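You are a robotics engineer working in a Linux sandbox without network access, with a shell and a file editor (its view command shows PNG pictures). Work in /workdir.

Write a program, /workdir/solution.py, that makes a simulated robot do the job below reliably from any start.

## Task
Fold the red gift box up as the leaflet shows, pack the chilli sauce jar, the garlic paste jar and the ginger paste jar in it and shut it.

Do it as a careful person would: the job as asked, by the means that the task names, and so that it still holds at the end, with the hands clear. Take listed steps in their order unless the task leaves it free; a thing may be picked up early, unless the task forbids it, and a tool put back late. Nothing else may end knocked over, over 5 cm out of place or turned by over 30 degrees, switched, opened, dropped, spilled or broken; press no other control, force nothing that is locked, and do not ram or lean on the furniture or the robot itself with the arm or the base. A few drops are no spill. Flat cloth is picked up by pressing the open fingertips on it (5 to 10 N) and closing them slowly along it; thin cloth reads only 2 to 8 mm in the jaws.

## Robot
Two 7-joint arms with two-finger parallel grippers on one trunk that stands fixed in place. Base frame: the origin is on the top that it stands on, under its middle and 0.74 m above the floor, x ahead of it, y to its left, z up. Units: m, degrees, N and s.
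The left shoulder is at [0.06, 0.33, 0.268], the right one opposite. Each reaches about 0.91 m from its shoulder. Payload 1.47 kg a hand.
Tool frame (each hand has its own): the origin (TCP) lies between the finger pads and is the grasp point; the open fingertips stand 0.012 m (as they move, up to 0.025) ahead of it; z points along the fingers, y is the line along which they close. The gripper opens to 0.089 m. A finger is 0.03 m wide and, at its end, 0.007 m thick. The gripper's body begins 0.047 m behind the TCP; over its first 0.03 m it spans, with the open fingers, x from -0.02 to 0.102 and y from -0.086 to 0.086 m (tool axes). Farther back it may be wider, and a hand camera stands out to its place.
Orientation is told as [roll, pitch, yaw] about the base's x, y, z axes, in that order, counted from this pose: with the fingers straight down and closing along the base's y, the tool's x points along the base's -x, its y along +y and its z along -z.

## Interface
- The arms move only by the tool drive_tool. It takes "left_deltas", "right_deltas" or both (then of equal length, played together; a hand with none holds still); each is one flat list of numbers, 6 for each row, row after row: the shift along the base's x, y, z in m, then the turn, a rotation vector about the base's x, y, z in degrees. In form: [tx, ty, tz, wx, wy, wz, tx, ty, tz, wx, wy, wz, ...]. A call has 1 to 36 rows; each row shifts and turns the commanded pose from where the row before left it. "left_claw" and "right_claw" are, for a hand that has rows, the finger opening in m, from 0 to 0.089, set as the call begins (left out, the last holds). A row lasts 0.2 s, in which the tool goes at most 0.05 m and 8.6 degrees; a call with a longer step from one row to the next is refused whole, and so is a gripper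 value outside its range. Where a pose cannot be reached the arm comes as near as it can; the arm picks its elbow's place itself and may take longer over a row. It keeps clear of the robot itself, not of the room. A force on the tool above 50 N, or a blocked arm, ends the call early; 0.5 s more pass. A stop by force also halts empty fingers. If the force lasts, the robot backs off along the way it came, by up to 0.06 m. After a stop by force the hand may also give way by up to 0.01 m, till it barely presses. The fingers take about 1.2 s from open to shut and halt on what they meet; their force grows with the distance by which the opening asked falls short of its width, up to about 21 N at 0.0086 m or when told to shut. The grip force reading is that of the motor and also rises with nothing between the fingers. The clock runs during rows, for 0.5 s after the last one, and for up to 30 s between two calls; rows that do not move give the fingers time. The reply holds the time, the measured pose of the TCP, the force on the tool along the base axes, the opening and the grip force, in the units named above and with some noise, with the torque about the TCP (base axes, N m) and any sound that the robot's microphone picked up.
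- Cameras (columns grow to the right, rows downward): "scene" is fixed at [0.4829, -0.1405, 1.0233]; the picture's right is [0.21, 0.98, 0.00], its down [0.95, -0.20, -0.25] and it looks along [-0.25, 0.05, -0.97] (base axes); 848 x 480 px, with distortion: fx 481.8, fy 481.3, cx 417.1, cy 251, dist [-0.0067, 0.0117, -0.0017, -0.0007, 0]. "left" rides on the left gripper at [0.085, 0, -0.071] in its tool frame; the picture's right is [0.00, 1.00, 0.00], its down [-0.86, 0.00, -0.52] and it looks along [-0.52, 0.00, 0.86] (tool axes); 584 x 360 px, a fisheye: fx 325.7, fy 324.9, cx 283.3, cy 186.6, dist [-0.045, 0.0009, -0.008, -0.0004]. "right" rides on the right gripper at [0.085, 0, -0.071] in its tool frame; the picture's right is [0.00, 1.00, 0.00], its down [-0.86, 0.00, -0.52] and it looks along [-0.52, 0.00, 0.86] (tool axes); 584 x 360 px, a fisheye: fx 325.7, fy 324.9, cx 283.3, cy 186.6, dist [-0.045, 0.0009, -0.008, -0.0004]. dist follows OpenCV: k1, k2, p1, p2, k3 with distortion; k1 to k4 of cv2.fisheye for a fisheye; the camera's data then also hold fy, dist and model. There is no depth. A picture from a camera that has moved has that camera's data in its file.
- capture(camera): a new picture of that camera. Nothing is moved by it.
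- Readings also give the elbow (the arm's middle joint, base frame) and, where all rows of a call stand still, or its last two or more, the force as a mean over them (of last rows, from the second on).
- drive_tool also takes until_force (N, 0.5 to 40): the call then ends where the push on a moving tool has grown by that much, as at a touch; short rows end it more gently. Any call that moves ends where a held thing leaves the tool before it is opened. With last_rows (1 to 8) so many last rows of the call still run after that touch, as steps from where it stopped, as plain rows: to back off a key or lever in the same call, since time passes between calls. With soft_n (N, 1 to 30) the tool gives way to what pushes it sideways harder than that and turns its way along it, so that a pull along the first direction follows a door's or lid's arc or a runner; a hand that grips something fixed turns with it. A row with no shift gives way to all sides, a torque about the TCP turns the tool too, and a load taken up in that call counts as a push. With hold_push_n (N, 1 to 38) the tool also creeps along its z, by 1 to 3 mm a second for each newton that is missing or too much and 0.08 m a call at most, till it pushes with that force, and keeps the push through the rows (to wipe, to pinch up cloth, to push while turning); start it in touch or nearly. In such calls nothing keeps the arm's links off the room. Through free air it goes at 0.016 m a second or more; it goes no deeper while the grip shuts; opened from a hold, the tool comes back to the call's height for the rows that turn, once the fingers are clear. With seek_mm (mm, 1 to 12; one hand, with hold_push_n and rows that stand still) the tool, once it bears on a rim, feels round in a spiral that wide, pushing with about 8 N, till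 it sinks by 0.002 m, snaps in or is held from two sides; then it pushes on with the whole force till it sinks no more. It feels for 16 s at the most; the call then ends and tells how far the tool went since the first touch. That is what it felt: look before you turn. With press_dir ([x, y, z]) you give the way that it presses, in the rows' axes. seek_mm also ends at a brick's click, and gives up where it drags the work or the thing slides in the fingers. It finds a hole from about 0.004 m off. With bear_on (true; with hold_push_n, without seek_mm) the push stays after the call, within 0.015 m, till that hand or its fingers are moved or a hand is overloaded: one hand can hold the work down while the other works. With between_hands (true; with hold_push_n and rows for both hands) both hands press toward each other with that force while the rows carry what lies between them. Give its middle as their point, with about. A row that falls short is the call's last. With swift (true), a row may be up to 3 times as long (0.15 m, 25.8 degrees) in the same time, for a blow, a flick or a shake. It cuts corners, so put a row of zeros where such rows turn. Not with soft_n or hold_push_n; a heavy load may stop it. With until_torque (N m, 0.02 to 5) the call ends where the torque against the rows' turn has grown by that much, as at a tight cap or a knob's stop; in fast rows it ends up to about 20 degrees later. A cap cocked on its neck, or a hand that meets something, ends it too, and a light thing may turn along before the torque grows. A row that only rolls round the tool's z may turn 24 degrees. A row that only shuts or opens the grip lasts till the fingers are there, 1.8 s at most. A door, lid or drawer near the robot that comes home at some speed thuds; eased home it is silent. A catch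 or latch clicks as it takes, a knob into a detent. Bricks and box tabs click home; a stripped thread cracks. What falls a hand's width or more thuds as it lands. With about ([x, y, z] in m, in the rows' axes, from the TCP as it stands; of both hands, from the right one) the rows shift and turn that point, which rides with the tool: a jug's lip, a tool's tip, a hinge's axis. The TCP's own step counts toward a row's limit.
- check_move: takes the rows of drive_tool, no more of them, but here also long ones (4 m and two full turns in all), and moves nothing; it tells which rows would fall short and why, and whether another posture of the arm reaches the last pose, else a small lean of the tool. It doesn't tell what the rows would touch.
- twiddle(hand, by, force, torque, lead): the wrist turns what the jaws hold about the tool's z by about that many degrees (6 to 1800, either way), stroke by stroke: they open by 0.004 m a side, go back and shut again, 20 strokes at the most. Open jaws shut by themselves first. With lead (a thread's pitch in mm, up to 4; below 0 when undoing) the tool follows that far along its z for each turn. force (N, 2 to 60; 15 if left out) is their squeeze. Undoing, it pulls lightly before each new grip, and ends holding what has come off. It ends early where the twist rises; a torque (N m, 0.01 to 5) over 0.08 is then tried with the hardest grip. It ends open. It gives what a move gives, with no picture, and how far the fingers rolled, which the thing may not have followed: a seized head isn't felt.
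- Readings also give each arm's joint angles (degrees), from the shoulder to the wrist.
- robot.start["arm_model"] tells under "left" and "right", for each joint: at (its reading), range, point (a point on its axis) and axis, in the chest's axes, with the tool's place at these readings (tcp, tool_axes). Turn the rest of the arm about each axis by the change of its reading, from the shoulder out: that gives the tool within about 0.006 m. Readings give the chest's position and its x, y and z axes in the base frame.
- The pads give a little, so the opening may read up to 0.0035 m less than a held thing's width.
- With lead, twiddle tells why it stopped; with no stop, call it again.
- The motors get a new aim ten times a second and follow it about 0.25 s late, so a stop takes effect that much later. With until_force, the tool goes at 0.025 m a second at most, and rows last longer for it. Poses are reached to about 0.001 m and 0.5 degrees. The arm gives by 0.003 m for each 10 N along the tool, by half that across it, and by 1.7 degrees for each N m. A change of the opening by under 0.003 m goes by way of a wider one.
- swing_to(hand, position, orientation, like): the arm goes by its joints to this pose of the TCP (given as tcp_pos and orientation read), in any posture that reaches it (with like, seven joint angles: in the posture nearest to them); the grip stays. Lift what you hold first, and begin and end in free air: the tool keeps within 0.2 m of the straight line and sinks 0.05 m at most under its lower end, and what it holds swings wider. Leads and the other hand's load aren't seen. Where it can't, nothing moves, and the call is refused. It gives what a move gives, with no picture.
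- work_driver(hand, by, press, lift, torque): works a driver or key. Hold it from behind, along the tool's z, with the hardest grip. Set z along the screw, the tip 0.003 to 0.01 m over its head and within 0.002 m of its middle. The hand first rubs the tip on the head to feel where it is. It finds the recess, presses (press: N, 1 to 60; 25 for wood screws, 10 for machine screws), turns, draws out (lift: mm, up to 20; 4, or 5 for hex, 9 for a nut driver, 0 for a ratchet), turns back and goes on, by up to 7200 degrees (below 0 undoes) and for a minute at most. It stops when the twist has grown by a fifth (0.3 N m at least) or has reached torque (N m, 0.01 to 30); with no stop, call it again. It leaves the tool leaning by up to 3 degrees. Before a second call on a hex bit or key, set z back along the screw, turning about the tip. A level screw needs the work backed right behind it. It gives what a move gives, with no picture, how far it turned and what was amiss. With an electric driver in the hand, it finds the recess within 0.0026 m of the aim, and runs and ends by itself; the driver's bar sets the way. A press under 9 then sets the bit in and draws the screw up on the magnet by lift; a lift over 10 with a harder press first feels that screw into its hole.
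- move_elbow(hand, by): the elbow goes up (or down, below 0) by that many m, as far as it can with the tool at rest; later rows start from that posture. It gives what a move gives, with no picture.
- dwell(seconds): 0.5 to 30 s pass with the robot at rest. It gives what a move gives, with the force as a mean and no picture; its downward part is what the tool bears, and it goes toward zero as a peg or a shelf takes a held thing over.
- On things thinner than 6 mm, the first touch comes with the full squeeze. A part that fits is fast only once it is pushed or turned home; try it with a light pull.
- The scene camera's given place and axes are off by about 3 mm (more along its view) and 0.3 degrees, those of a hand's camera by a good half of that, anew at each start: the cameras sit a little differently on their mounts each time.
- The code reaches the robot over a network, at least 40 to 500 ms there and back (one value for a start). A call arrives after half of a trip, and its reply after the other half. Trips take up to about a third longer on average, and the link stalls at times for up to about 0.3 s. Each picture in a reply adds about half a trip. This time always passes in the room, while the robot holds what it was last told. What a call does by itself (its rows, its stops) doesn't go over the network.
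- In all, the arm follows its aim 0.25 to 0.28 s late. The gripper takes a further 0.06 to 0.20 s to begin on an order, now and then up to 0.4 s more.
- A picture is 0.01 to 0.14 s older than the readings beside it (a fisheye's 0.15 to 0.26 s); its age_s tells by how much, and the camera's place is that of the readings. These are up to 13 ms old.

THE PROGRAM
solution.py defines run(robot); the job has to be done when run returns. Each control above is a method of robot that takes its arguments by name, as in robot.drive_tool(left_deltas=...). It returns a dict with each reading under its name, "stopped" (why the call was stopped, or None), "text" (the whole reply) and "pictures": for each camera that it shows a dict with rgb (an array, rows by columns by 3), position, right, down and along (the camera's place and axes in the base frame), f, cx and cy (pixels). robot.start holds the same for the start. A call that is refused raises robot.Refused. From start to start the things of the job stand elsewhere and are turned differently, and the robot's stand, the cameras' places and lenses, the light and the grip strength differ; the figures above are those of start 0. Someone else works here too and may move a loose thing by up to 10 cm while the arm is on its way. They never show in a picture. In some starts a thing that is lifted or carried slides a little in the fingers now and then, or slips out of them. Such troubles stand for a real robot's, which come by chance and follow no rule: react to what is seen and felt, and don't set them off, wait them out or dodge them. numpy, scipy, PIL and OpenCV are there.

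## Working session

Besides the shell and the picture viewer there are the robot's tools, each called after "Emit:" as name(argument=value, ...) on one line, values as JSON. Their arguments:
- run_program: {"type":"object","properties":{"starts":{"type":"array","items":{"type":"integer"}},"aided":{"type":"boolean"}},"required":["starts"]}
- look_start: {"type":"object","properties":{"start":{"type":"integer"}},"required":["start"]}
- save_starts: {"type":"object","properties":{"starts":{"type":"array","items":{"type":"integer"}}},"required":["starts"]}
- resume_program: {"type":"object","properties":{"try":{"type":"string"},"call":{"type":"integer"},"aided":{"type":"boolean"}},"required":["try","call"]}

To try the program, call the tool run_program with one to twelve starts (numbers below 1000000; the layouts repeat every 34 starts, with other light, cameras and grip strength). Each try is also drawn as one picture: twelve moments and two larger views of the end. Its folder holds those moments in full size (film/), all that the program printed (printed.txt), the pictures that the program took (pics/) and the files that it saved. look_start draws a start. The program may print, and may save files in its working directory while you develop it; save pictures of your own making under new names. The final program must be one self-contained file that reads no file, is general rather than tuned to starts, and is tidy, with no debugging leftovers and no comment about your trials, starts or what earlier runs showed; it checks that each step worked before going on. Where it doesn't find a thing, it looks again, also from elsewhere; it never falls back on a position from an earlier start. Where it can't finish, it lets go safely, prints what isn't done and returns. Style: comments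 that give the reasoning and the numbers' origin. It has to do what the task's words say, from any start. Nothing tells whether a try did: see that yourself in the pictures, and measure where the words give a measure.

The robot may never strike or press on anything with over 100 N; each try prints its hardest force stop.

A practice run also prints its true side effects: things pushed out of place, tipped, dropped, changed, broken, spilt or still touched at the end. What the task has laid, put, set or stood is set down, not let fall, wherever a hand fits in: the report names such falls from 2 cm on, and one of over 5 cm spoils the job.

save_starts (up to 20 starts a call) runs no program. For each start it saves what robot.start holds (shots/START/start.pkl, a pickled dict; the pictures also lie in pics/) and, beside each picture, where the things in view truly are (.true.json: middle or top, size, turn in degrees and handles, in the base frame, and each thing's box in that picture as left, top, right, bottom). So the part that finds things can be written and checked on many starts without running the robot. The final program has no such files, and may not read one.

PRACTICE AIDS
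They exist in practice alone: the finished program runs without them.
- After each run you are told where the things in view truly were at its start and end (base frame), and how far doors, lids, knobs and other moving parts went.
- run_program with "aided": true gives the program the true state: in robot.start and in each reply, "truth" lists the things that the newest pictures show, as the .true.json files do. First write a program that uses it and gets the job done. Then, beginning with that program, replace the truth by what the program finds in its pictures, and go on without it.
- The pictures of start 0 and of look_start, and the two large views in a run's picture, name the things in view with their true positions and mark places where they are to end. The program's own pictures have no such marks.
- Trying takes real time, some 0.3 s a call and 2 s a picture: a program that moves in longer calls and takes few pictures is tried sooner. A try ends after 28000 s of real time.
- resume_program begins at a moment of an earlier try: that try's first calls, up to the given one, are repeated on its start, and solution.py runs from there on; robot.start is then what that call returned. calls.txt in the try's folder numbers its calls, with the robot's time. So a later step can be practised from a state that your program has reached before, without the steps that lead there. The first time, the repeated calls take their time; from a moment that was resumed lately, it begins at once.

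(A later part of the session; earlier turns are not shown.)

View /workdir/runs/085_start189/film.png

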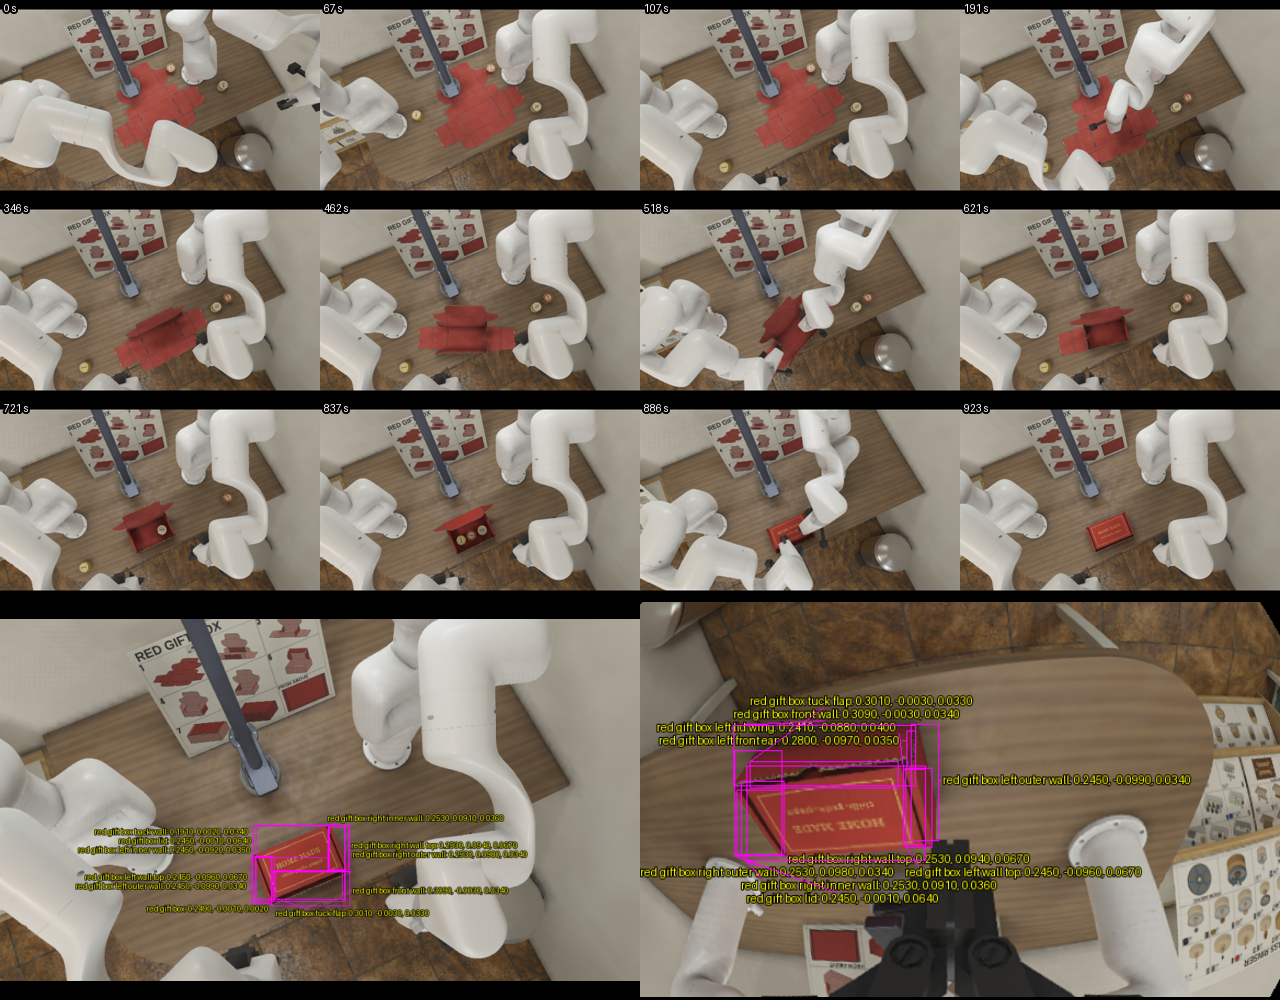

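```bash
cd /workdir && wc -l src/*.py && cat src/a_geometry.py src/b_arms.py
```

```text
   245 src/a_geometry.py
   203 src/b_arms.py
   409 src/c_eyes.py
   128 src/d_bench.py
   601 src/e_folding.py
   289 src/f_packing.py
   161 src/g_job.py
  2036 total
"""Fold the red gift box up, pack the three jars in it and shut it.

The blank is a roll-end mailer. Folded card springs back to about 0.575 of the angle that it was
taken to, so whatever has to stay up by itself is first folded well past its place. The steps
follow the leaflet: front and back wall, ears, side walls rolled in till their tabs click; then
the jars; then tuck flap, wings and lid. After each step both hands stand back, and a model of the
card is fitted to the pictures to see where the box is and whether the step took.

Lengths are in mm, angles in degrees and forces in N; metres appear only in calls to the robot.
"""
import re
from itertools import product
from typing import NamedTuple

import cv2
import numpy as np
from scipy.spatial.transform import Rotation

UP = np.array([0.0, 0.0, 1.0])
SIGN = {"left": 1, "right": -1}
SHOULDER = {"left": np.array([60.0, 330.0]), "right": np.array([60.0, -330.0])}

# Places on the shut fingers, in tool axes: they end 24.3 ahead of the TCP, 29 wide and 13 thick.
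TIP = np.array([0.0, 0.0, 24.3])
FAR_EDGE = np.array([-14.5, 0.0, 24.3])  # the edge away from the hand's camera
NEAR_EDGE = np.array([14.5, 0.0, 24.3])
TCP = np.zeros(3)


class Trouble(Exception):
    """A step did not go as planned; the hands get clear and it is tried again."""


class Unfinished(Exception):
    """The job cannot go on."""


# ------------------------------------------------------------------------------------------------
# Geometry
# ------------------------------------------------------------------------------------------------

def sin(angle):
    return np.sin(np.radians(angle))


def cos(angle):
    return np.cos(np.radians(angle))


def tan(angle):
    return np.tan(np.radians(angle))


def wrap(angle):
    return (angle + 180) % 360 - 180


def vec(*parts):
    return np.array(parts, float)


def length(vectors):
    return np.linalg.norm(vectors, axis=-1)


def dot(a, b):
    return (a * b).sum(axis=-1)


def unit(vectors):
    return vectors / np.maximum(length(vectors), 1e-9)[..., None]


def heading(angle):
    return vec(cos(angle), sin(angle), 0)


def rotation(rotvec):
    return Rotation.from_rotvec(rotvec, degrees=True).as_matrix()


def between(first, last, count):
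    """Even steps from first (left out) to last."""
    return np.linspace(first, last, count + 1)[1:]


def tool_axes(top, camera):
    """Axes of a hand whose wrist lies towards `top` and whose camera lies towards `camera`."""
    z = -unit(top)
    x = unit(camera - z * (camera @ z))
    return np.column_stack([x, np.cross(z, x), z])


class Pose(NamedTuple):
    place: np.ndarray
    axes: np.ndarray

    def shifted(self, by):
        return Pose(self.place + by, self.axes)

    def drawn_back(self, by):
        return self.shifted(-by * self.axes[:, 2])

    def turned(self, rotvec, about):
        turn = rotation(rotvec)
        return Pose(about + turn @ (self.place - about), turn @ self.axes)

    def step_to(self, other):
        """Shift and rotation vector that lead to the other pose."""
        turn = Rotation.from_matrix(other.axes @ self.axes.T).as_rotvec(degrees=True)
        return np.r_[other.place - self.place, turn]


# ------------------------------------------------------------------------------------------------
# The box
# ------------------------------------------------------------------------------------------------
# Box axes: u along the long side, v towards the lid, z up, from the middle of the floor's underside.
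# All sizes are measured on the flat blank. The card is 3 thick and hinges at mid-thickness.

HALF_CARD = 1.5
WALL_HINGE, WALL = 56.5, 65.0  # front and back wall: v of the hinge, height
SIDE_HINGE, EAR_HINGE, WING_HINGE = 98.3, 95.0, 87.5  # u of the hinges
SIDE_END = 233.5  # u of the flat side flap's end
LID = 109.4  # from the lid's hinge to the tuck flap's


class Panel(NamedTuple):
    parent: str
    hinge: tuple  # a point (u, v) of the crease
    axis: tuple  # a positive turn about it folds the panel up and in
    outline: list


def blank_panels():
    """The blank's panels, parents first. Names ending in - and + lie towards -u and +u."""
    def mirrored(half):
        return half + [(-u, v) for u, v in reversed(half)]

    def strip(u0, v0, u1, v1):
        return [(u0, -v0), (u1, -v1), (u1, v1), (u0, v0)]

    panels = {
        "floor": Panel("", (0, 0), (0, 0), mirrored([(98.3, -56.5), (98.3, 56.5)])),
        "front": Panel("floor", (0, -56.5), (-1, 0), mirrored([(95, -121.5), (95, -56.5)])),
        "back": Panel("floor", (0, 56.5), (1, 0), mirrored([(95, 56.5), (95, 121.5)])),
        "lid": Panel("back", (0, 121.5), (1, 0), mirrored([(87.5, 121.5), (87.5, 231)])),
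        "flap": Panel("lid", (0, 231), (1, 0), mirrored([(81, 231), (81, 270), (76, 282), (64, 289.5)])),
    }
    ear = [(95, 60), (147.3, 60), (147.3, 103), (122, 117), (95, 119.4)]
    wing = [(87.5, 124), (95, 124), (119, 139.5), (142.5, 169), (142.5, 205), (87.5, 225.5)]
    for sign, end in ((-1, "-"), (1, "+")):
        for name, parent, hinge, outline in (
                ("front ear", "front", 95, [(u, -v) for u, v in ear]),
                ("back ear", "back", 95, ear),
                ("wing", "lid", 87.5, wing),
                ("outer", "floor", 98.3, strip(98.3, 57.5, 163.4, 57.5)),
                ("ridge", "outer" + end, 163.4, strip(163.4, 55, 170, 55)),
                ("inner", "ridge" + end, 170, strip(170, 54, 233.5, 51))):
            panels[name + end] = Panel(parent, (sign * hinge, 0), (0, -sign),
                                       [(sign * u, v) for u, v in outline])
    return panels


PANELS = blank_panels()


def panel_places(folds):
    """For each panel the turn and shift that take it from the flat blank to its folded place."""
    places = {"": (np.eye(3), np.zeros(3))}
    for name, panel in PANELS.items():
        fold = rotation(vec(*panel.axis, 0) * folds[name])
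        hinge = vec(*panel.hinge, HALF_CARD)
        turn, shift = places[panel.parent]
        places[name] = (turn @ fold, shift + turn @ (hinge - fold @ hinge))
    return places


class Box:
    """Where the box is and how far each crease is folded.

    Every step is written once, for a `worker` hand at -u and a `helper` hand at +u. With
    side = -1 the u axis is mirrored and the hands change parts.
    """

    def __init__(self, centre, yaw, folds=()):
        self.centre, self.yaw, self.side = vec(centre[0], centre[1], 0), yaw, 1
        self.folds = dict.fromkeys(PANELS, 0.0) | dict(folds)

    def face(self, side):
        """Choose the side to work on; returns (worker, helper)."""
        self.side = side
        return ("right", "left") if side > 0 else ("left", "right")

    def near(self, name):
        """The name of such a panel on the worker's side."""
        return name + ("-" if self.side > 0 else "+")

    @property
    def axes(self):
        return rotation(UP * self.yaw) * [self.side, 1, 1]

    def way(self, direction):
        return self.axes @ np.asarray(direction, float)

    def point(self, place):
        return self.centre + self.way(place)

    def lean(self, to_u, to_v, camera=-90):
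        """Fingers down, the wrist leaning by these angles; camera towards 0 = +u, -90 = the front."""
        return tool_axes(self.way([tan(to_u), tan(to_v), 1]), self.way(heading(camera)))

    def put(self, place, axes, part=TIP):
        """The pose that brings this part of the hand to this place of the box."""
        return Pose(self.point(place) - axes @ part, axes)

    def place_of(self, pose, part=TIP):
        return self.axes.T @ (pose.place + pose.axes @ part - self.centre)

    def is_at(self, centre, yaw):
        return length(self.centre[:2] - centre) < 22 and abs(wrap(self.yaw - yaw)) < 8

    def stages_to(self, centre, yaw, count):
        """The box at even stages of a slide from here to there, both ends included."""
        return [Box(self.centre[:2] + t * (centre - self.centre[:2]), self.yaw + t * wrap(yaw - self.yaw), self.folds)
                for t in np.linspace(0, 1, count)]


def on_wall(end, angle, u, reach, gap=0.0):
    """A place `gap` outside the back (end = 1) or front (-1) wall's plane, `reach` from its hinge."""
    out = gap + HALF_CARD
    return vec(u, end * (WALL_HINGE + reach * cos(angle) + out * sin(angle)),
               HALF_CARD + reach * sin(angle) - out * cos(angle))


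def on_lid(tilt, u, reach, inside=0.0, back_wall=88.0):
    """A place `inside` the lid's mid-plane; the lid's tilt counts forward from upright."""
    return vec(u, WALL_HINGE + WALL * cos(back_wall) - reach * sin(tilt) - inside * cos(tilt),
               HALF_CARD + WALL * sin(back_wall) + reach * cos(tilt) - inside * sin(tilt))


def finger_depth(axes, normal):
    """How far the shut fingertips' nearest corner stands out from their middle along a normal."""
    return np.abs(axes.T @ normal) @ [14.5, 6.5, 0]


# ------------------------------------------------------------------------------------------------
# The arms
# ------------------------------------------------------------------------------------------------

FINGERS_DOWN = np.diag([-1.0, 1.0, -1.0])  # the tool's axes at orientation [0, 0, 0]
MAX_ROWS = 36
# Joint angles with the hand over the table's front. The last joint is near its middle, and the left
# elbow is turned inward by the third one, since a wall may stand only 200 beside that shoulder.
POSTURE = {"left": [-8, -11, 30, 121, 13, 82, 27], "right": [22, -10, 2, 122, 9, 81, 31]}


def as_rows(steps):
    return [float(x) for step in steps for x in (*step[:3] / 1000, *step[3:])]


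class Arms:
    """Moves by poses instead of by rows, and keeps the latest readings."""

    def __init__(self, robot):
        self.robot = robot
        self.reading = robot.start
        self.clicks = 0
        self.jaws = {hand: self.width(hand) for hand in SIGN}  # the openings last asked for
        # Rows count from the commanded pose, which under load is not the measured one.
        self.aim = {hand: self.pose(hand) for hand in SIGN}

    def note(self, reply):
        self.reading = reply
        self.clicks += sum(line.count("click") for line in reply["text"].splitlines()
                           if line.startswith("heard"))

    def pose(self, hand):
        turn = Rotation.from_euler("xyz", self.reading[hand + "_orientation"], degrees=True)
        return Pose(1000 * np.array(self.reading[hand + "_tcp_pos"]), turn.as_matrix() @ FINGERS_DOWN)

    def joints(self, hand):
        return np.array(self.reading[hand + "_joint angles"])

    def force(self, hand):
        return np.array(self.reading.get(hand + "_mean force", self.reading[hand + "_wrist_force"]))

    def width(self, hand):
        return 1000 * self.reading[hand + "_width"]

    def go(self, hand, *poses, jaws=None, **options):
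        """Move one hand through poses; see move()."""
        return self.move({hand: list(poses) or [self.aim[hand]]},
                         jaws={} if jaws is None else {hand: jaws}, **options)

    def move(self, paths, jaws=None, step=30, hold=0, touch=None, carrying=False):
        """Move the hands together through their poses, `step` mm a row at most.

        `hold` still rows follow, for the fingers or for a steady force reading. With `touch` the
        move ends where the push has grown by that much; returns whether it ran to its end.
        """
        legs = max(map(len, paths.values()))
        paths = {hand: path + path[-1:] * (legs - len(path)) for hand, path in paths.items()}
        rows, leg_of_row = self.cut_into_rows(paths, step, hold)
        self.jaws.update(jaws or {})
        options = {hand + "_claw": float(width) / 1000 for hand, width in (jaws or {}).items()}
        if touch:
            options["until_force"] = touch
        for first in range(0, len(leg_of_row), MAX_ROWS):
            deltas = {hand + "_deltas": as_rows(rows[hand][first:first + MAX_ROWS]) for hand in paths}
            self.note(self.robot.drive_tool(**deltas, **options))
            stopped = self.reading["stopped"]
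            short = next((line for line in self.reading["text"].splitlines() if "hand out of reach" in line), None)
            if not stopped and not short:
                continue
            row = re.search(r"row (\d+)", stopped or short)
            leg = leg_of_row[min(first + (int(row[1]) - 1 if row else 0), len(leg_of_row) - 1)]
            rest = {hand: path[leg:] for hand, path in paths.items()}
            if not stopped:
                self.aim.update({hand: self.pose(hand) for hand in paths})
                miss = max(length(self.aim[hand].place - path[-1].place) for hand, path in paths.items())
                if miss < 8:
                    return True
                if "robot's body" in short and self.raise_elbow(short.split()[0]):
                    return self.move(rest, jaws, step, hold, touch, carrying)
                raise Trouble(f"a hand fell {miss:.0f} mm short")
            # A stop sets the aims of both hands to where they are, so a pin has to be put back.
            pins = {hand: [aim] for hand, aim in self.aim.items()
                    if hand not in paths and length(aim.place - self.pose(hand).place) > 3}
            self.aim = {hand: self.pose(hand) for hand in SIGN}
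            if "held thing" in stopped and not carrying:
                if pins:
                    self.move(pins, step=2)
                # Card that brushes both fingers and leaves them counts as a held thing, too. The move
                # goes on, unless it was a hard push: that would be built up again on top of what is left.
                if any(length(self.force(hand)) > 15 for hand in paths):
                    return True
                return self.move(rest, jaws, step, hold, touch)
            if touch and "held thing" not in stopped:
                return False
            raise Trouble(stopped)
        self.aim.update({hand: path[-1] for hand, path in paths.items()})
        return True

    def raise_elbow(self, hand):
        """A tightly folded arm with a low elbow meets its own base. Returns whether the elbow moved."""
        before = self.joints(hand)
        self.note(self.robot.move_elbow(hand=hand, by=0.03))
        return not self.reading["stopped"] and length(self.joints(hand) - before) > 4

    def move_both(self, pairs, **options):
        """Like move(), with a pose for either hand at each stage."""
        return self.move({hand: [pair[hand] for pair in pairs] for hand in SIGN}, **options)

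    def cut_into_rows(self, paths, step, hold):
        rows, leg_of_row = {hand: [] for hand in paths}, []
        for leg in range(max(map(len, paths.values()))):
            steps = {hand: (path[leg - 1] if leg else self.aim[hand]).step_to(path[leg])
                     for hand, path in paths.items()}
            count = int(np.ceil(max(max(length(s[:3]) / step, length(s[3:]) / 7, 0.5)
                                    for s in steps.values()) - 1e-6))
            for hand in paths:
                rows[hand] += [steps[hand] / count] * count
            leg_of_row += [leg] * count
        for hand in paths:
            rows[hand] += [np.zeros(6)] * hold
        return rows, leg_of_row + leg_of_row[-1:] * hold

    def settle(self, hands=SIGN, tolerance=2.5):
        """In free air, mend any offset that a stop or the arm's own error has left in the aims."""
        wanted = {hand: [self.aim[hand]] for hand in hands
                  if length(self.aim[hand].place - self.pose(hand).place) > tolerance}
        if wanted:
            self.aim.update({hand: self.pose(hand) for hand in wanted})
            self.move(wanted, hold=2)

    def swing(self, hand, pose):
        """Go by the joints, into the arm's usual posture."""
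        orientation = Rotation.from_matrix(pose.axes @ FINGERS_DOWN).as_euler("xyz", degrees=True)
        self.note(self.robot.swing_to(hand=hand, position=(pose.place / 1000).tolist(),
                                      orientation=orientation.tolist(), like=POSTURE[hand]))
        self.aim[hand] = self.pose(hand) if self.reading["stopped"] else pose

    def skeleton(self, hand, angles):
        """A point on each joint's axis, the axes, and the tool's pose at these joint angles."""
        model = self.robot.start["arm_model"][hand]
        turn, shift, points, axes = np.eye(3), 1000 * vec(*self.reading["chest position"]), [], []
        for point, axis, angle in zip(1000 * np.array(model["point"]), np.array(model["axis"]), angles - model["at"]):
            points.append(turn @ point + shift)
            axes.append(turn @ axis)
            turn = turn @ rotation(axis * angle)
            shift = points[-1] - turn @ point
        tool = Pose(turn @ (1000 * vec(*model["tcp"])) + shift, turn @ np.array(model["tool_axes"]).T)
        return np.array(points), np.array(axes), tool

    def elbows(self, hand, poses):
        """How far the elbow is bent, and how far to the left it reaches, all along a way. The robot
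        takes the least joint motion for each small step, and so does this."""
        angles = self.joints(hand)
        for pose in poses:
            for share in (1 / 4, 1 / 3, 1 / 2, 1, 1):
                points, axes, tool = self.skeleton(hand, angles)
                # The forearm's end is a drum on the elbow's axis, 58 in radius and 130 out.
                yield angles[3], points[3, 1] + 130 * abs(axes[3, 1]) + 58 * length(axes[3, [0, 2]])
                slopes = np.hstack([np.radians(np.cross(axes, tool.place - points)), axes]).T
                angles = angles + np.linalg.lstsq(slopes, share * tool.step_to(pose), rcond=None)[0]

    def can_follow(self, hand, poses, wall):
        """Whether the arm gets through these poses without meeting its limits, the robot or the wall.
        At the elbow's end, 181, the arm swings it far aside, and on the left that is the wall."""
        if hand == "left" and any(bend > 180 or left > wall - 8 for bend, left in self.elbows(hand, poses)):
            return False
        steps = [a.step_to(b) for a, b in zip([self.aim[hand]] + poses, poses)]
        try:
            verdict = self.robot.check_move(**{hand + "_deltas": as_rows(steps)})
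        except self.robot.Refused:
            return False
        return "fall short" not in verdict["text"]

    def press(self, hand, wanted):
        """Build up a push on the card by small steps, till the force on the tool is `wanted`.

        Card slides on the table once the sideways force passes 0.4 of the downward one, so the
        sideways part is kept in proportion all the way. The arm gives by 0.1 to 0.5 mm for each
        newton, depending on its posture, so the gain adapts.
        """
        gain, missing = 0.17, 0.0
        for _ in range(18):
            force = self.force(hand)
            error = wanted - force
            if length(error[:2]) < 0.15 * wanted[2] and -0.35 < error[2] / wanted[2] < 0.1:
                break
            if missing * error[2] < -20:
                gain = max(0.05, gain / 2)
            elif missing * error[2] > 0 and abs(missing - error[2]) < 4:
                gain = min(0.35, gain * 1.3)
            missing = error[2]
            error[:2] = wanted[:2] * min(1, force[2] / wanted[2]) - force[:2]
            error[2] = np.clip(error[2], -7, 7 if length(error[:2]) < 2 + 0.2 * force[2] else 1)
            self.go(hand, self.aim[hand].shifted(-gain * error * [0.6, 0.6, 1]), step=2, hold=2)
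        if self.force(hand)[2] < 0.6 * wanted[2]:
            raise Trouble("the card could not be held down")

    def pinch(self, hand, least, most, what):
        self.go(hand, jaws=0, hold=6)
        if not least < self.width(hand) < most:
            raise Trouble(f"the {what} is not in the jaws")
```

```bash
cd /workdir && cat src/e_folding.py
```

```text
# ------------------------------------------------------------------------------------------------
# Folding
# ------------------------------------------------------------------------------------------------
# The box is worked on at x = 245 to 280, where both arms are at ease and its middle stays over a
# table that ends 300 ahead of the robot. Its lid points at the robot: yaw 90.

LIFTING_PLACE = (268, 0), 90
BACK_WALL_X = 345  # far enough out that the flat lid is clear of the robot's post
OVERFOLD_X = 282
PACKING_PLACE = (255, 0), 90
FRONT_UP = 48  # from this angle on, open jaws get round the front wall from above
EAR_IN = 70  # from this angle on, the rising side wall pushes an ear the rest of its way
# A side flap's three creases (outer wall, ridge, inner wall): held up, latched, and sprung back from there.
FLAT, UPRIGHT, LATCHED, CURLED = (0, 0, 0), (91, 0, 0), (90, 81, 99), (44, 41, 58)


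def ear_place(side):
    """The worker's side is turned forward, so that its hand can lean out behind the back ear."""
    return (265, 30 * side), 90 + 25 * side


def side_place(side):
    return (248, 20 * side), 90 + 12 * side


class Folding(Bench):
    """The leaflet's steps. Each begins and ends with both hands clear of the box."""

    def pin(self, hand, u, v, axes, force, z=3.0, held=False):
        """Hold the flat card down with shut fingers."""
        z += finger_depth(axes, UP)
        self.arms.go(hand, self.box.put((u, v, z + 9), axes), jaws=0, hold=2)
        if not held:
            self.check_box_is_still_there()
        self.arms.go(hand, self.box.put((u, v, z - 2), axes), step=3, hold=2)
        self.arms.press(hand, self.box.way(force))

    def unpin(self, hand, height):
        """Ease the push off first, so that the card is not flicked away."""
        pose = Pose(self.arms.pose(hand).place, self.arms.aim[hand].axes)
        self.arms.go(hand, pose.shifted(4 * UP), pose.drawn_back(height))

    def pin_floor(self, hand):
        # Leaning forward keeps the wrist off the raised lid.
        box, axes = self.box, self.box.lean(5, -15)
        self.arms.go(hand, box.put((62, -30, 130), axes), box.put((62, 0, 90), axes), jaws=0)
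        self.pin(hand, 62, 20, axes, (0, 0, 22), z=7)

    def take_hold(self, hand, above, grip, what, thickness, jaws=44):
        """Come down over an upright wall with open jaws and shut them on it."""
        self.arms.go(hand, *above, jaws=jaws, hold=2)
        self.check_box_is_still_there()
        if not self.arms.go(hand, grip, step=15, touch=10):
            raise Trouble(f"a finger landed on the {what}")
        self.arms.pinch(hand, thickness - 2, thickness + 4, what)

    def slide_box(self, hand, centre, yaw):
        """The hand that holds the box slides it over the table."""
        box, pose = self.box, self.arms.aim[hand]
        shift, turn = vec(*centre, 0) - box.centre, wrap(yaw - box.yaw)
        count = int(max(2, abs(turn) / 4))
        self.arms.go(hand, *[pose.turned(UP * turn * t, box.centre).shifted(shift * t)
                             for t in between(0, 1, count)], step=12, hold=1)
        box.centre, box.yaw = vec(*centre, 0), yaw

    # --- front and back wall ---------------------------------------------------------------------

    def raise_front_wall(self):
        """No finger gets under the flat card, so the wall is first lifted by friction on its cut edge."""
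        box, arms = self.box, self.arms
        worker, helper = box.face(1)
        pinning = box.lean(8, 5, camera=180)
        arms.move({worker: [box.put((-90, -160, 120), box.lean(0, 0))],
                   helper: [box.put((12, 28, 70), pinning)]}, jaws={worker: 0, helper: 0})
        # The pin leans against the push to come, and stands in line with it.
        self.pin(helper, 12, 28, pinning, (0, 6, 30))
        if box.folds["front"] < 13:
            self.lift_front_edge(worker, max(box.folds["front"], 0))

        def finger(v, z, lean):
            return box.put((-35, v, z), box.lean(0, -lean), FAR_EDGE)

        # On from below to 105 degrees, from where the wall springs back to 56 and can be gripped.
        arms.go(worker, finger(-140, 50, 8), finger(-135, 6, 8), step=15)
        arms.go(worker, finger(-121, 6, 8), finger(-112, 19, 10), finger(-98, 33, 12), finger(-75, 45, 12),
                finger(-41, 48, 22), step=7, hold=2)
        arms.go(worker, finger(-115, 60, 12), step=15)
        self.unpin(helper, 90)
        box.folds["front"] = 56

    def lift_front_edge(self, hand, start):
        # The crease needs up to 4.5 N at the edge; at a friction of 0.5, a push of 13 N carries that.
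        box, arms, push = self.box, self.arms, 13.0

        def outward(angle):
            return vec(0, -cos(angle), sin(angle))

        def finger(angle, squeeze, z):
            # At u = 17 the finger is beside the wall's thumb notch.
            place = vec(17, -WALL_HINGE, z - WALL * sin(start)) + (WALL - squeeze) * outward(angle)
            return box.put(place, box.lean(0, 0), FAR_EDGE)

        def height():
            return box.place_of(arms.pose(hand), FAR_EDGE)[2]

        squeeze = -9.0
        arms.go(hand, finger(start, squeeze, 25))
        arms.go(hand, finger(start, squeeze, 2), step=10, hold=2)
        z, felt = np.clip(2 - height(), -2, 2), 0.0
        for _ in range(16):
            squeeze += min(4 if squeeze < -3 else 2.5, max(0.8, (push - felt) / 3))
            arms.go(hand, finger(start, squeeze, z), hold=2)
            force = box.axes.T @ arms.force(hand)
            felt = -force[1] - 0.5 * max(force[2], 0)  # less what may be friction on the table
            if felt > push - 1.5 and height() < 1.3:
                break
            # The fingertip rises as it is loaded, and would ride over the 3 mm edge.
            if height() > 0.6:
                z -= 0.7 * height()
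            elif force[2] > 2.5:
                z += 0.2 * force[2]
        for angle in start + vec(11, 22, 33, 42):
            arms.go(hand, *[finger(angle - 11 + a, squeeze, z) for a in between(0, 11, 3)], hold=2)
            felt = arms.force(hand) @ box.way(outward(angle))
            if felt < 3:
                if angle < 40:
                    raise Trouble("the finger slipped off the front wall's edge")
                break
            squeeze += 0.3 * (push - felt)
        arms.go(hand, finger(angle, -22, z), step=10)

    def front_wall_grip(self, wall, floor=0.0, above=0.0):
        """Fingertips 25 up the front wall, which stands at `wall` while the floor is lifted."""
        wall += max(0, floor - 40) / 4
        hinge = vec(-45, WALL_HINGE * (1 - 2 * cos(floor)), HALF_CARD + 2 * WALL_HINGE * sin(floor))
        return self.box.put(hinge + (25 + above) * vec(0, -cos(wall), sin(wall)),
                            self.box.lean(0, wall - 90, camera=0))

    def raise_back_wall(self):
        """The back wall's crease is broken the other way round: it is pinned and the floor lifted."""
        box, arms = self.box, self.arms
        if box.folds["front"] < FRONT_UP:
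            self.raise_front_wall()
            self.watch(["front"])
        # The right hand is the worker: behind the lid an elbow swings far out, and the left has no room.
        worker, helper = box.face(1)
        wall = 68  # between the sprung wall's angle and upright
        arms.go(helper, Stance(360, 275, 240, -60, 0).pose, jaws=0)
        self.take_hold(worker, [self.front_wall_grip(wall, above=90), self.front_wall_grip(wall, above=55)],
                       self.front_wall_grip(wall), "front wall", 3)
        self.slide_box(worker, (BACK_WALL_X, 40), 90)
        pinning = box.lean(0, 17, camera=180)
        arms.go(helper, box.put((20, 106, 60), pinning))
        self.pin(helper, 20, 106, pinning, (0, 0, 18), held=True)
        arms.go(worker, *[self.front_wall_grip(wall, floor) for floor in between(0, 88, 15)], step=12, hold=2)
        arms.go(worker, *[self.front_wall_grip(wall, floor) for floor in between(88, 46, 7)], step=12, hold=2)
        self.unpin(helper, 40)
        arms.go(helper, Pose(vec(300, 250, 220), box.lean(0, 0)))
        box.folds["back"] = 46
        arms.go(worker, *[self.front_wall_grip(wall, floor) for floor in between(46, 0, 6)], step=12)
        self.slide_box(worker, (OVERFOLD_X, 40), 90)
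        # The leaning lid nearly tips the blank over backwards, so it is pinned before it is let go.
        self.pin_side_flap(helper, held=True)
        arms.go(worker, jaws=40, hold=3)
        arms.go(worker, self.front_wall_grip(wall, above=70))
        self.push_back_wall_over(worker)
        self.unpin(helper, 110)

    def pin_side_flap(self, hand, held=False):
        axes = self.box.lean(5, -5)
        self.arms.go(hand, self.box.put((208, 30, 60), axes), jaws=0)
        self.pin(hand, 208, 30, axes, (0, 0, 25), held=held)

    def overfold_back_wall(self):
        worker, helper = self.box.face(1)
        self.pin_side_flap(helper)
        self.push_back_wall_over(worker)
        self.unpin(helper, 110)

    def push_back_wall_over(self, hand):
        """Push on the lid's wing while the wall is steep, then slide down onto the wall itself."""
        box, arms, axes = self.box, self.arms, self.box.lean(-4, 0)

        def behind_wing(angle, by=(0, 0, 0)):
            """The wing's own crease is half as strong as the wall's, so the finger works near it as soon
            as the arm has room to lean the hand out past the tuck flap."""
            stages = [55, 85, 115, 140]
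            u, lean = np.interp(angle, stages, [-132, -107, -101, -110]), np.interp(angle, stages, [4, 25, 24, 4])
            # While the wing leans back, the finger's side bears on its upper edge.
            place = (on_wall(1, angle, u, 141) if angle > 90 else
                     on_wall(1, angle, u, 156) - UP * np.interp(angle, [35, 50, 90], [22, 18, 15]))
            return box.put(place + by, box.lean(-lean, 0), NEAR_EDGE)

        def on_back(angle, gap):
            return box.put(on_wall(1, angle, -40, 54, gap), box.lean(0, 5, camera=0))

        arms.go(hand, box.put((-150, -40, 200), axes), box.put((-215, 60, 200), axes),
                box.put((-190, 170, 190), axes), jaws=0)
        arms.go(hand, behind_wing(35, by=(0, 12, 67)), behind_wing(35, by=(0, 12, 0)), step=15)
        arms.go(hand, *map(behind_wing, np.linspace(35, 140, 22)), step=15, hold=2)
        way_in = [box.put(on_wall(1, 139, -80, 125, 6), box.lean(0, 0, camera=-45)),
                  box.put(on_wall(1, 138, -50, 90, 4), box.lean(0, 5, camera=0))]
        arms.go(hand, *way_in, on_back(137, 3), step=10, hold=2)
        self.crush(hand, lambda angle: on_back(angle, 2), TIP, height=30, push=32)
        # The finger goes back with the wall, which would otherwise flick the blank about.
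        arms.go(hand, on_back(150, 3), *reversed(way_in), behind_wing(138, by=(0, 2, 2)), step=10)
        arms.go(hand, *map(behind_wing, np.linspace(130, 70, 7)),
                box.put(on_wall(1, 70, -185, 141), axes, NEAR_EDGE), box.put((-190, -100, 170), axes), step=15)
        box.folds.update({"back": 80, "back ear-": -10, "back ear+": -10})

    def crush(self, hand, pose_at, part, height, push):
        """Past 134 degrees a wall's ears bear on the side flaps. Go on to 150, told by the fingertip's
        height, or to this push: the wall then stays at about 80, and the ears are not bent far back."""
        angle = 146
        for _ in range(8):
            self.arms.go(hand, pose_at(angle), step=3, hold=2)
            too_high = self.box.place_of(self.arms.pose(hand), part)[2] - height
            if too_high < 0.8 or length(self.arms.force(hand)) > push:
                return
            angle += np.clip(2 * too_high, 2, 9)

    def overfold_front_wall(self):
        box, arms = self.box, self.arms
        worker, helper = box.face(1)
        axes = box.lean(-8, -15)

        def on_front(angle):
            return box.put(on_wall(-1, angle, -62, 54), axes, FAR_EDGE)

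        self.pin_floor(helper)
        arms.go(worker, box.put((-62, -140, 120), axes), box.put((-62, -140, 12), axes), jaws=0)
        arms.go(worker, box.put((-62, -108, 20), axes, FAR_EDGE), box.put((-62, -78, 42), axes, FAR_EDGE),
                *map(on_front, (100, 115, 130)), step=12, hold=2)
        self.crush(worker, on_front, FAR_EDGE, height=29, push=19)
        arms.go(worker, *map(on_front, (150, 130, 110, 90, 70)), box.put((-62, -120, 100), axes), step=12)
        self.unpin(helper, 110)
        box.folds.update({"front": 80, "front ear-": -10, "front ear+": -10})

    # --- ears ------------------------------------------------------------------------------------

    def move_by_front_wall(self, centre, yaw):
        box, arms = self.box, self.arms
        hand, _ = box.face(1)
        via = box.put((-120, -90, 130), box.lean(0, -5, camera=-45))
        self.take_hold(hand, [via, self.front_wall_grip(86, above=70)], self.front_wall_grip(86), "front wall", 3)
        self.slide_box(hand, centre, yaw)
        arms.go(hand, jaws=40, hold=3)
        arms.go(hand, self.front_wall_grip(86, above=80), box.put((-130, -90, 140), box.lean(0, -5)))

    def fold_ears(self, side):
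        """Sweep the ears of one side flat against their walls, so that they stay at 90."""
        box = self.box
        if not box.is_at(*ear_place(side)):
            self.move_by_front_wall(*ear_place(side))
            self.watch()
        worker, helper = box.face(side)
        self.pin_floor(helper)
        # The back ear goes first, as the finger's way to it leads past the front ear's place.
        for end, name in ((1, box.near("back ear")), (-1, box.near("front ear"))):
            if box.folds[name] < EAR_IN:
                self.sweep_ear(worker, end)
                box.folds[name] = 92
        if worker == "right":
            self.set_back_wall_upright(worker)
        self.unpin(helper, 110)

    def ear_pose(self, end, angle):
        """A fingertip on the ear's outer face, leaning so that the hand clears walls and lid."""
        box = self.box
        if end > 0:
            axes = box.lean(-np.interp(angle, [45, 120, 165], [42, 22, 12]),
                            -np.interp(angle, [30, 90, 130, 165], [0, 14, 18, 22]))
        else:
            axes = box.lean(-np.interp(angle, [0, 70, 110, 165], [10, 22, 22, 12]),
                            -np.interp(angle, [0, 60, 120], [12, 6, 0]))
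        along, normal = vec(-cos(angle), -end * sin(angle), 0), vec(-sin(angle), end * cos(angle), 0)
        reach = np.interp(angle, [20, 70, 120, 160], [43, 37, 35, 49])
        return box.put(vec(-EAR_HINGE, end * WALL_HINGE, 14) + reach * along
                       + (HALF_CARD + finger_depth(axes, box.way(normal))) * normal, axes)

    def sweep_ear(self, hand, end):
        box, arms = self.box, self.arms
        start = self.ear_pose(end, 0).shifted(box.way((0, 33 * end, 0)))
        if end > 0:
            arms.go(hand, box.put((-200, -10, 100), start.axes), box.put((-200, 100, 70), start.axes), jaws=0)
< truncated lines 286-334 >
...worker, helper = box.face(side)
        other_side_done = -side in self.latched
        state = self.tell_side_flap(self.views, [FLAT, (15, 0, 0), (30, 0, 0), (45, 0, 0), (45, 20, 20), CURLED])
        if other_side_done:
            self.hold_side_wall(helper, v=2, z=28)
        else:
            def grip(above):
                return box.put((68, -57.5 - 0.03 * above, 48 + above), box.lean(0, -2, camera=0), TCP)

            self.take_hold(helper, [box.put((100, -90, 130), box.lean(0, -5, camera=-70)), grip(55)],
                           grip(0), "front wall", 3)
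        self.slide_box(helper, *side_place(side))
        self.look()
        if state == CURLED:
            self.take_up_curled_flap(worker)
        else:
            self.raise_side_flap(worker, helper, 100 if other_side_done else SIDE_END)
            if self.tell_side_flap(self.eyes.look([worker]), [FLAT, UPRIGHT]) == FLAT:
                raise Trouble("the finger has missed the side flap")
            box.folds.update(self.side_flap((45, 0, 0)))  # where it would spring back to
            self.push_inner_wall_over(worker)
        both_tabs = arms.clicks + 2
        try:
            self.roll_in(worker, lambda: arms.clicks >= both_tabs)
        finally:
            if arms.clicks >= both_tabs:
                self.latched.add(side)
            box.folds.update(self.side_flap(LATCHED if side in self.latched else CURLED))
        self.let_go_of_wall(worker)
        arms.go(worker, box.put((-190, -70, 170), box.lean(0, -5)))
        if other_side_done:
            self.slide_box(helper, *PACKING_PLACE)
        self.let_go_of_wall(helper)

    def raise_side_flap(self, worker, helper, pivot):
        """The helper tips the box about u = pivot till the flap's end is 36 up; a finger goes under it."""
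        box, arms = self.box, self.arms
        inner_face = vec(0, 6.5 * self.inner_finger(), TIP[2])

        def finger(place, lean):
            return box.put(place, box.lean(-lean, -5), inner_face)

        def under_flap(angle, reach, lean):
            return finger((-SIDE_HINGE - reach * cos(angle) - HALF_CARD * sin(angle), -3,
                           HALF_CARD + reach * sin(angle) - HALF_CARD * cos(angle)), lean)

        level = arms.aim[helper]
        tipping = np.cross(box.way((-1, 0, 0)), UP) * np.degrees(36 / (pivot + SIDE_END))
        arms.move({worker: [finger((-262, -3, 120), 28), finger((-255, -3, 40), 28)],
                   helper: [level, level.turned(tipping, box.point((pivot, 0, 0)))]}, jaws={worker: 0})
        arms.go(worker, finger((-248, -3, 10), 28), finger((-226, -3, 10), 28), step=12)
        arms.move({worker: [under_flap(13, 126, 28)], helper: [level.shifted(-UP)]}, step=8)
        arms.go(worker, *[under_flap(*where) for where in (
            (25, 124, 28), (40, 122, 28), (55, 120, 26), (67, 117, 22), (79, 114, 16), (91, 112, 10))],
            step=12, hold=2)

    def inner_finger(self):
        """The sign of the tool's y axis at the worker's finger that is nearer the box."""
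        return np.sign(self.box.lean(0, 0)[:, 1] @ self.box.way((1, 0, 0)))

    def push_inner_wall_over(self, hand):
        """With the jaws open by 50, the outside of the inner finger pushes the upright flap's top inward."""
        def pushing(angle, reach, out, forward):
            place = (-SIDE_HINGE + reach * sin(angle) - HALF_CARD * cos(angle), 10,
                     WALL + HALF_CARD + reach * cos(angle) + HALF_CARD * sin(angle))
            return self.box.put(place, self.box.lean(-out, -forward), vec(14.5, 31.5 * self.inner_finger(), 22.8))

        self.arms.go(hand, pushing(15, 44, 15, 8), jaws=50, hold=4)
        self.arms.go(hand, *[pushing(*where) for where in (
            (30, 44, 15, 12), (45, 44, 12, 16), (60, 44, 8, 20), (75, 46, 4, 25))], step=8)

    def take_up_curled_flap(self, hand):
        """A flap whose tabs did not take stands half open, its inner wall pointing in. The outer finger
        pushes it upright; the hand leans out, so that the inner finger stays above the inner wall."""
        def pushing(u, z, width):
            pad = vec(14.5, -width / 2 * self.inner_finger(), np.interp(width, [50, 89], [22.8, 12]))
            return self.box.put((u, 10, z), self.box.lean(-17, -25), pad)

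        self.arms.go(hand, pushing(-180, 150, 89), pushing(-160, 60, 89), jaws=89)
        self.arms.go(hand, *[pushing(u, z, 89) for u, z in ((-150, 42), (-122, 46), (-103, 53))], step=8, hold=2)
        self.arms.go(hand, pushing(-103, 50, 60), jaws=60, step=2, hold=4)

    def roll_in(self, hand, clicked):
        """Fold the inner wall down, till both tabs have clicked home."""
        box, arms = self.box, self.arms
        edge = vec(14.5, 0, 24)

        def astride(u, z):
            # Leaning 25 forward, the palm will meet the ridge over the middle of the wall.
            return box.put((u, 10, z), box.lean(0, -25), edge)

        def eased(u):
            """It is the inner finger that has to bear, with about 2 N; the two arms give 0.5 mm to a newton."""
            return np.clip(u + 0.3 * (arms.force(hand) @ box.way((1, 0, 0)) - 2), -101, -91)

        # The inner finger follows the inner wall's arc. The outer one leaves a gap till it is past the
        # top of the outer wall, and then holds that upright.
        arc = ((0, 42, 7), (30, 43, 7), (48, 46, 2), (63, 51, 0))
        for angle, reach, gap in arc[box.folds[box.near("inner")] > 30:]:
            width = gap + 8.2 + reach * cos(angle) + HALF_CARD * sin(angle)
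            z = 68.5 - reach * sin(angle) + HALF_CARD * cos(angle)
            arms.go(hand, astride(-100.7 - gap + width / 2, z), jaws=width, step=5, hold=2)
        # The hand rises as the jaws shut: that lets the tabs ride over the floor to their slots.
        for u, z, width in ((-90, 27, 17), (-94, 33, 8), (-95, 36, 0)):
            arms.go(hand, astride(u, z), jaws=width, step=1, hold=2)
            if arms.width(hand) < 13:
                break
        # The palm presses the ridge flat. A light squeeze keeps the tabs over their slots, but its
        # friction takes up to 15 N of the push; once they are in the mouths, loose jaws do better.
        u = eased(-95)
        arms.go(hand, astride(u, 12), jaws=11.5, step=4, hold=2)
        for width, push in ((7.7, 33), (11.5, 20), (7, 37), (11.5, 24), (8.3, 37), (11.5, 28)):
            arms.go(hand, jaws=width, hold=4)
            for z in (7, 3, 0.5, -2, -4, -6, -8):
                if not clicked() and arms.force(hand)[2] < push:
                    u = eased(u)
                    arms.go(hand, astride(u, z), step=3, hold=2)
            arms.go(hand, astride(u, box.place_of(arms.pose(hand), edge)[2] + 1.5), step=2, hold=2)
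            if clicked():
                return

    # --- lid -------------------------------------------------------------------------------------

    def crease_tuck_flap(self):
        """Grip the flap and turn it to 112. It stays at 60, with spring enough to hold the lid shut."""
        box, arms = self.box, self.arms
        worker, helper = box.face(1)

        def grip(lid, flap, above=0):
            along = vec(0, -sin(flap), cos(flap))
            return box.put(on_lid(lid, -40, LID, back_wall=85) + along * (16 + above),
                           tool_axes(box.way(along), box.way((-1, 0, 0))))

        self.hold_side_wall(helper, v=25, z=54)  # behind and above the jars
        self.slide_box(helper, *PACKING_PLACE)
        arms.go(worker, box.put((-170, -20, 270), box.lean(0, -5, camera=-135)), grip(-5, -5, 65), jaws=64)
        if not arms.go(worker, grip(-5, -5), step=15, touch=6):
            raise Trouble("a finger landed on the tuck flap")
        arms.pinch(worker, 1, 7, "tuck flap")
        arms.go(worker, *[grip(*angles) for angles in between((-5, -5), (-20, 95), 8)], step=12, hold=2)
        arms.go(worker, *[grip(*angles) for angles in between((-20, 95), (5, 65), 3)], step=12)
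        box.folds["flap"] = 60
        arms.go(worker, jaws=35, hold=3)
        arms.go(worker, grip(5, 65, 70), box.put((-150, -40, 220), box.lean(0, -15, camera=-130)))
        self.let_go_of_wall(helper)

    def wing_grips(self, wing, lid, jaws_at=None, above=0.0, lean=30.0, back_wall=84.0):
        """Both hands' poses on their wings; they come down along the lid, leaning clear of the flap."""
        box, poses = self.box, {}
        up_the_lid, off_the_lid = vec(0, -sin(lid), cos(lid)), vec(0, -cos(lid), -sin(lid))
        for hand, end in zip(box.face(1), (-1, 1)):
            along, across = (vec(end * cos(angle), 0, 0) + off_the_lid * sin(angle)
                             for angle in (wing, jaws_at or wing))
            top = up_the_lid * cos(lean) + across * sin(lean)
            place = on_lid(lid, end * WING_HINGE, 68, back_wall=back_wall) + 36 * along + above * top
            poses[hand] = box.put(place, tool_axes(box.way(top), box.way(across)))
        return poses

    def shut_lid(self):
        """Goes on from where the lid is: from a tilt of 35 on, the wings are inside."""
        folds = self.box.folds
        tilt = folds["back"] + folds["lid"] - 88
        if tilt < 35:
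            self.lead_wings_in(tilt, (folds["wing-"] + folds["wing+"]) / 2)
            tilt = 45
        if tilt < 60:
            self.lead_flap_in(tilt)
        elif folds["flap"] < 75:
            raise Unfinished("the tuck flap is outside the box")
        self.press_lid_down()
        self.press_ridges_down()

    def lead_wings_in(self, tilt, wing):
        """Sprung wings would land on the side walls, so both are held square while the lid tilts."""
        box, arms = self.box, self.arms
        worker, helper = box.face(1)
        via = {worker: box.put((-150, -40, 200), box.lean(0, -20, camera=-110)),
               helper: box.put((150, -40, 200), box.lean(0, -20, camera=-70))}
        # The jaws come already turned by 42, which spares the wrists; shutting, they turn the wings.
        tilt, turned = max(tilt, -3), max(wing, 42)
        arms.move_both([via, self.wing_grips(wing, tilt, turned, above=50)], jaws=dict.fromkeys(SIGN, 60), hold=2)
        self.check_box_is_still_there()
        arms.move_both([self.wing_grips(wing, tilt, turned)], step=15)
        arms.move_both([self.wing_grips(turned - 4, tilt, turned)], jaws=dict.fromkeys(SIGN, 0), step=3, hold=3)
        if not all(1 < arms.width(hand) < 7 for hand in SIGN):
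            raise Trouble("a wing is not in the jaws")
        arms.move_both([self.wing_grips(wing, lid, lean=lean, back_wall=wall) for wing, lid, lean, wall
                        in np.linspace((turned, min(tilt, 5), 30, 84), (92, 5, 35, 87), 5)], step=12)
        arms.move_both([self.wing_grips(92, lid, lean=lean, back_wall=87)
                        for lid, lean in between((5, 35), (46, 30), 9)], step=8, hold=2)
        box.folds.update({"back": 88, "lid": 44, "wing-": 88, "wing+": 88})
        # A finger keeps the lid from springing up before the second hand lets go.
        arms.go(helper, jaws=16, hold=3)
        arms.go(helper, arms.aim[helper].drawn_back(70), box.put((150, -70, 190), box.lean(10, -30)), step=20)
        self.put_finger_on_lid(45)
        arms.go(worker, jaws=16, hold=3)
        arms.go(worker, arms.aim[worker].drawn_back(70), step=15)

    def put_finger_on_lid(self, tilt):
        _, hand = self.box.face(1)
        on_lid = self.finger_on_lid(tilt)
        if length(self.arms.aim[hand].place - on_lid.place) > 25:
            self.arms.go(hand, self.box.put((100, 10, 200), on_lid.axes), self.finger_on_lid(tilt, 25), jaws=0)
        self.arms.go(hand, on_lid, step=8)

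    def finger_on_lid(self, tilt, gap=0.0):
        box = self.box
        axes = box.lean(np.interp(tilt, [65, 85], [25, 8]), np.interp(tilt, [45, 90], [10, -5]))
        depth = finger_depth(axes, box.way((0, cos(tilt), sin(tilt))))
        return box.put(on_lid(tilt, 52, 88, -HALF_CARD - gap - depth), axes)

    def fork(self, tilt, flap, above=0.0):
        """Pose and opening of jaws that stand astride the fold of lid and flap, 41 down either."""
        half = (180 - flap) / 2
        top = vec(0, -sin(tilt - half), cos(tilt - half))
        place = on_lid(tilt, -38, LID) + top * (HALF_CARD / sin(half) - 41 * cos(half) + above)
        axes = tool_axes(self.box.way(top), self.box.way((-1, 0, 0)))
        return self.box.put(place, axes, vec(0, 0, 22)), 2 * 41 * sin(half)

    def lead_flap_in(self, tilt):
        """The flap has to be bent past 102 to get inside the front wall; a fork does that without
        pushing the box away."""
        box, arms = self.box, self.arms
        worker, helper = box.face(1)
        self.put_finger_on_lid(tilt)
        arms.go(worker, box.put((-130, -80, 200), box.lean(0, -25, camera=-120)), self.fork(tilt, 60, 55)[0], jaws=76)
        for least, flap in ((0, 60), (46, 78), (47, 92), (49, 103), (51, 113), (52, 121)):
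            pose, width = self.fork(max(tilt, least), flap)
            arms.go(worker, pose, jaws=width, step=8, hold=2)
        for tilt in between(max(tilt, 52), 65, 4):
            arms.move_both([{worker: self.fork(tilt, flap)[0], helper: self.finger_on_lid(tilt)}], step=5, hold=2)
            if sum(arms.force(hand)[2] for hand in SIGN) > 16:
                raise Trouble("the tuck flap has landed on the front wall")
        arms.go(worker, jaws=62, hold=3)
        arms.go(worker, self.fork(65, flap, 60)[0], box.put((-170, -30, 220), box.lean(0, -10, camera=-140)))
        box.folds.update({"back": 90, "lid": 64, "flap": 102})

    def press_lid_down(self):
        """Friction of wings and flap keeps the lid where it is put; 3 N move it, more means a jam."""
        box, arms = self.box, self.arms
        _, hand = box.face(1)
        self.put_finger_on_lid(min(box.folds["back"] + box.folds["lid"] - 89, 85))
        for tilt in (72, 80, 86, 90, 93):
            arms.go(hand, self.finger_on_lid(tilt), step=5, hold=2)
            if arms.force(hand)[2] > 12:
                if tilt < 86:
                    raise Trouble("the lid is jammed")
                break
        arms.go(hand, arms.aim[hand].drawn_back(20), step=4)
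        arms.go(hand, arms.aim[hand].drawn_back(60))
        box.folds.update({"lid": 90, "flap": 89})

    def press_ridges_down(self):
        """Each pinch of a side wall has eased its tabs up a little; a fingertip seats them again."""
        box, arms = self.box, self.arms
        self.watch(["lid"])

        def on_ridges(z):
            return {hand: box.put((96 * end, 0, z), box.lean(0, 0)) for hand, end in zip(box.face(1), (-1, 1))}

        arms.move_both([on_ridges(130), on_ridges(76)], jaws=dict.fromkeys(SIGN, 0), hold=2)
        for z in range(68, 56, -2):
            arms.move_both([on_ridges(z)], step=3, hold=2)
            if max(arms.force(hand)[2] for hand in SIGN) > 20:
                break
        arms.move_both([on_ridges(76), on_ridges(130)], step=10)
```

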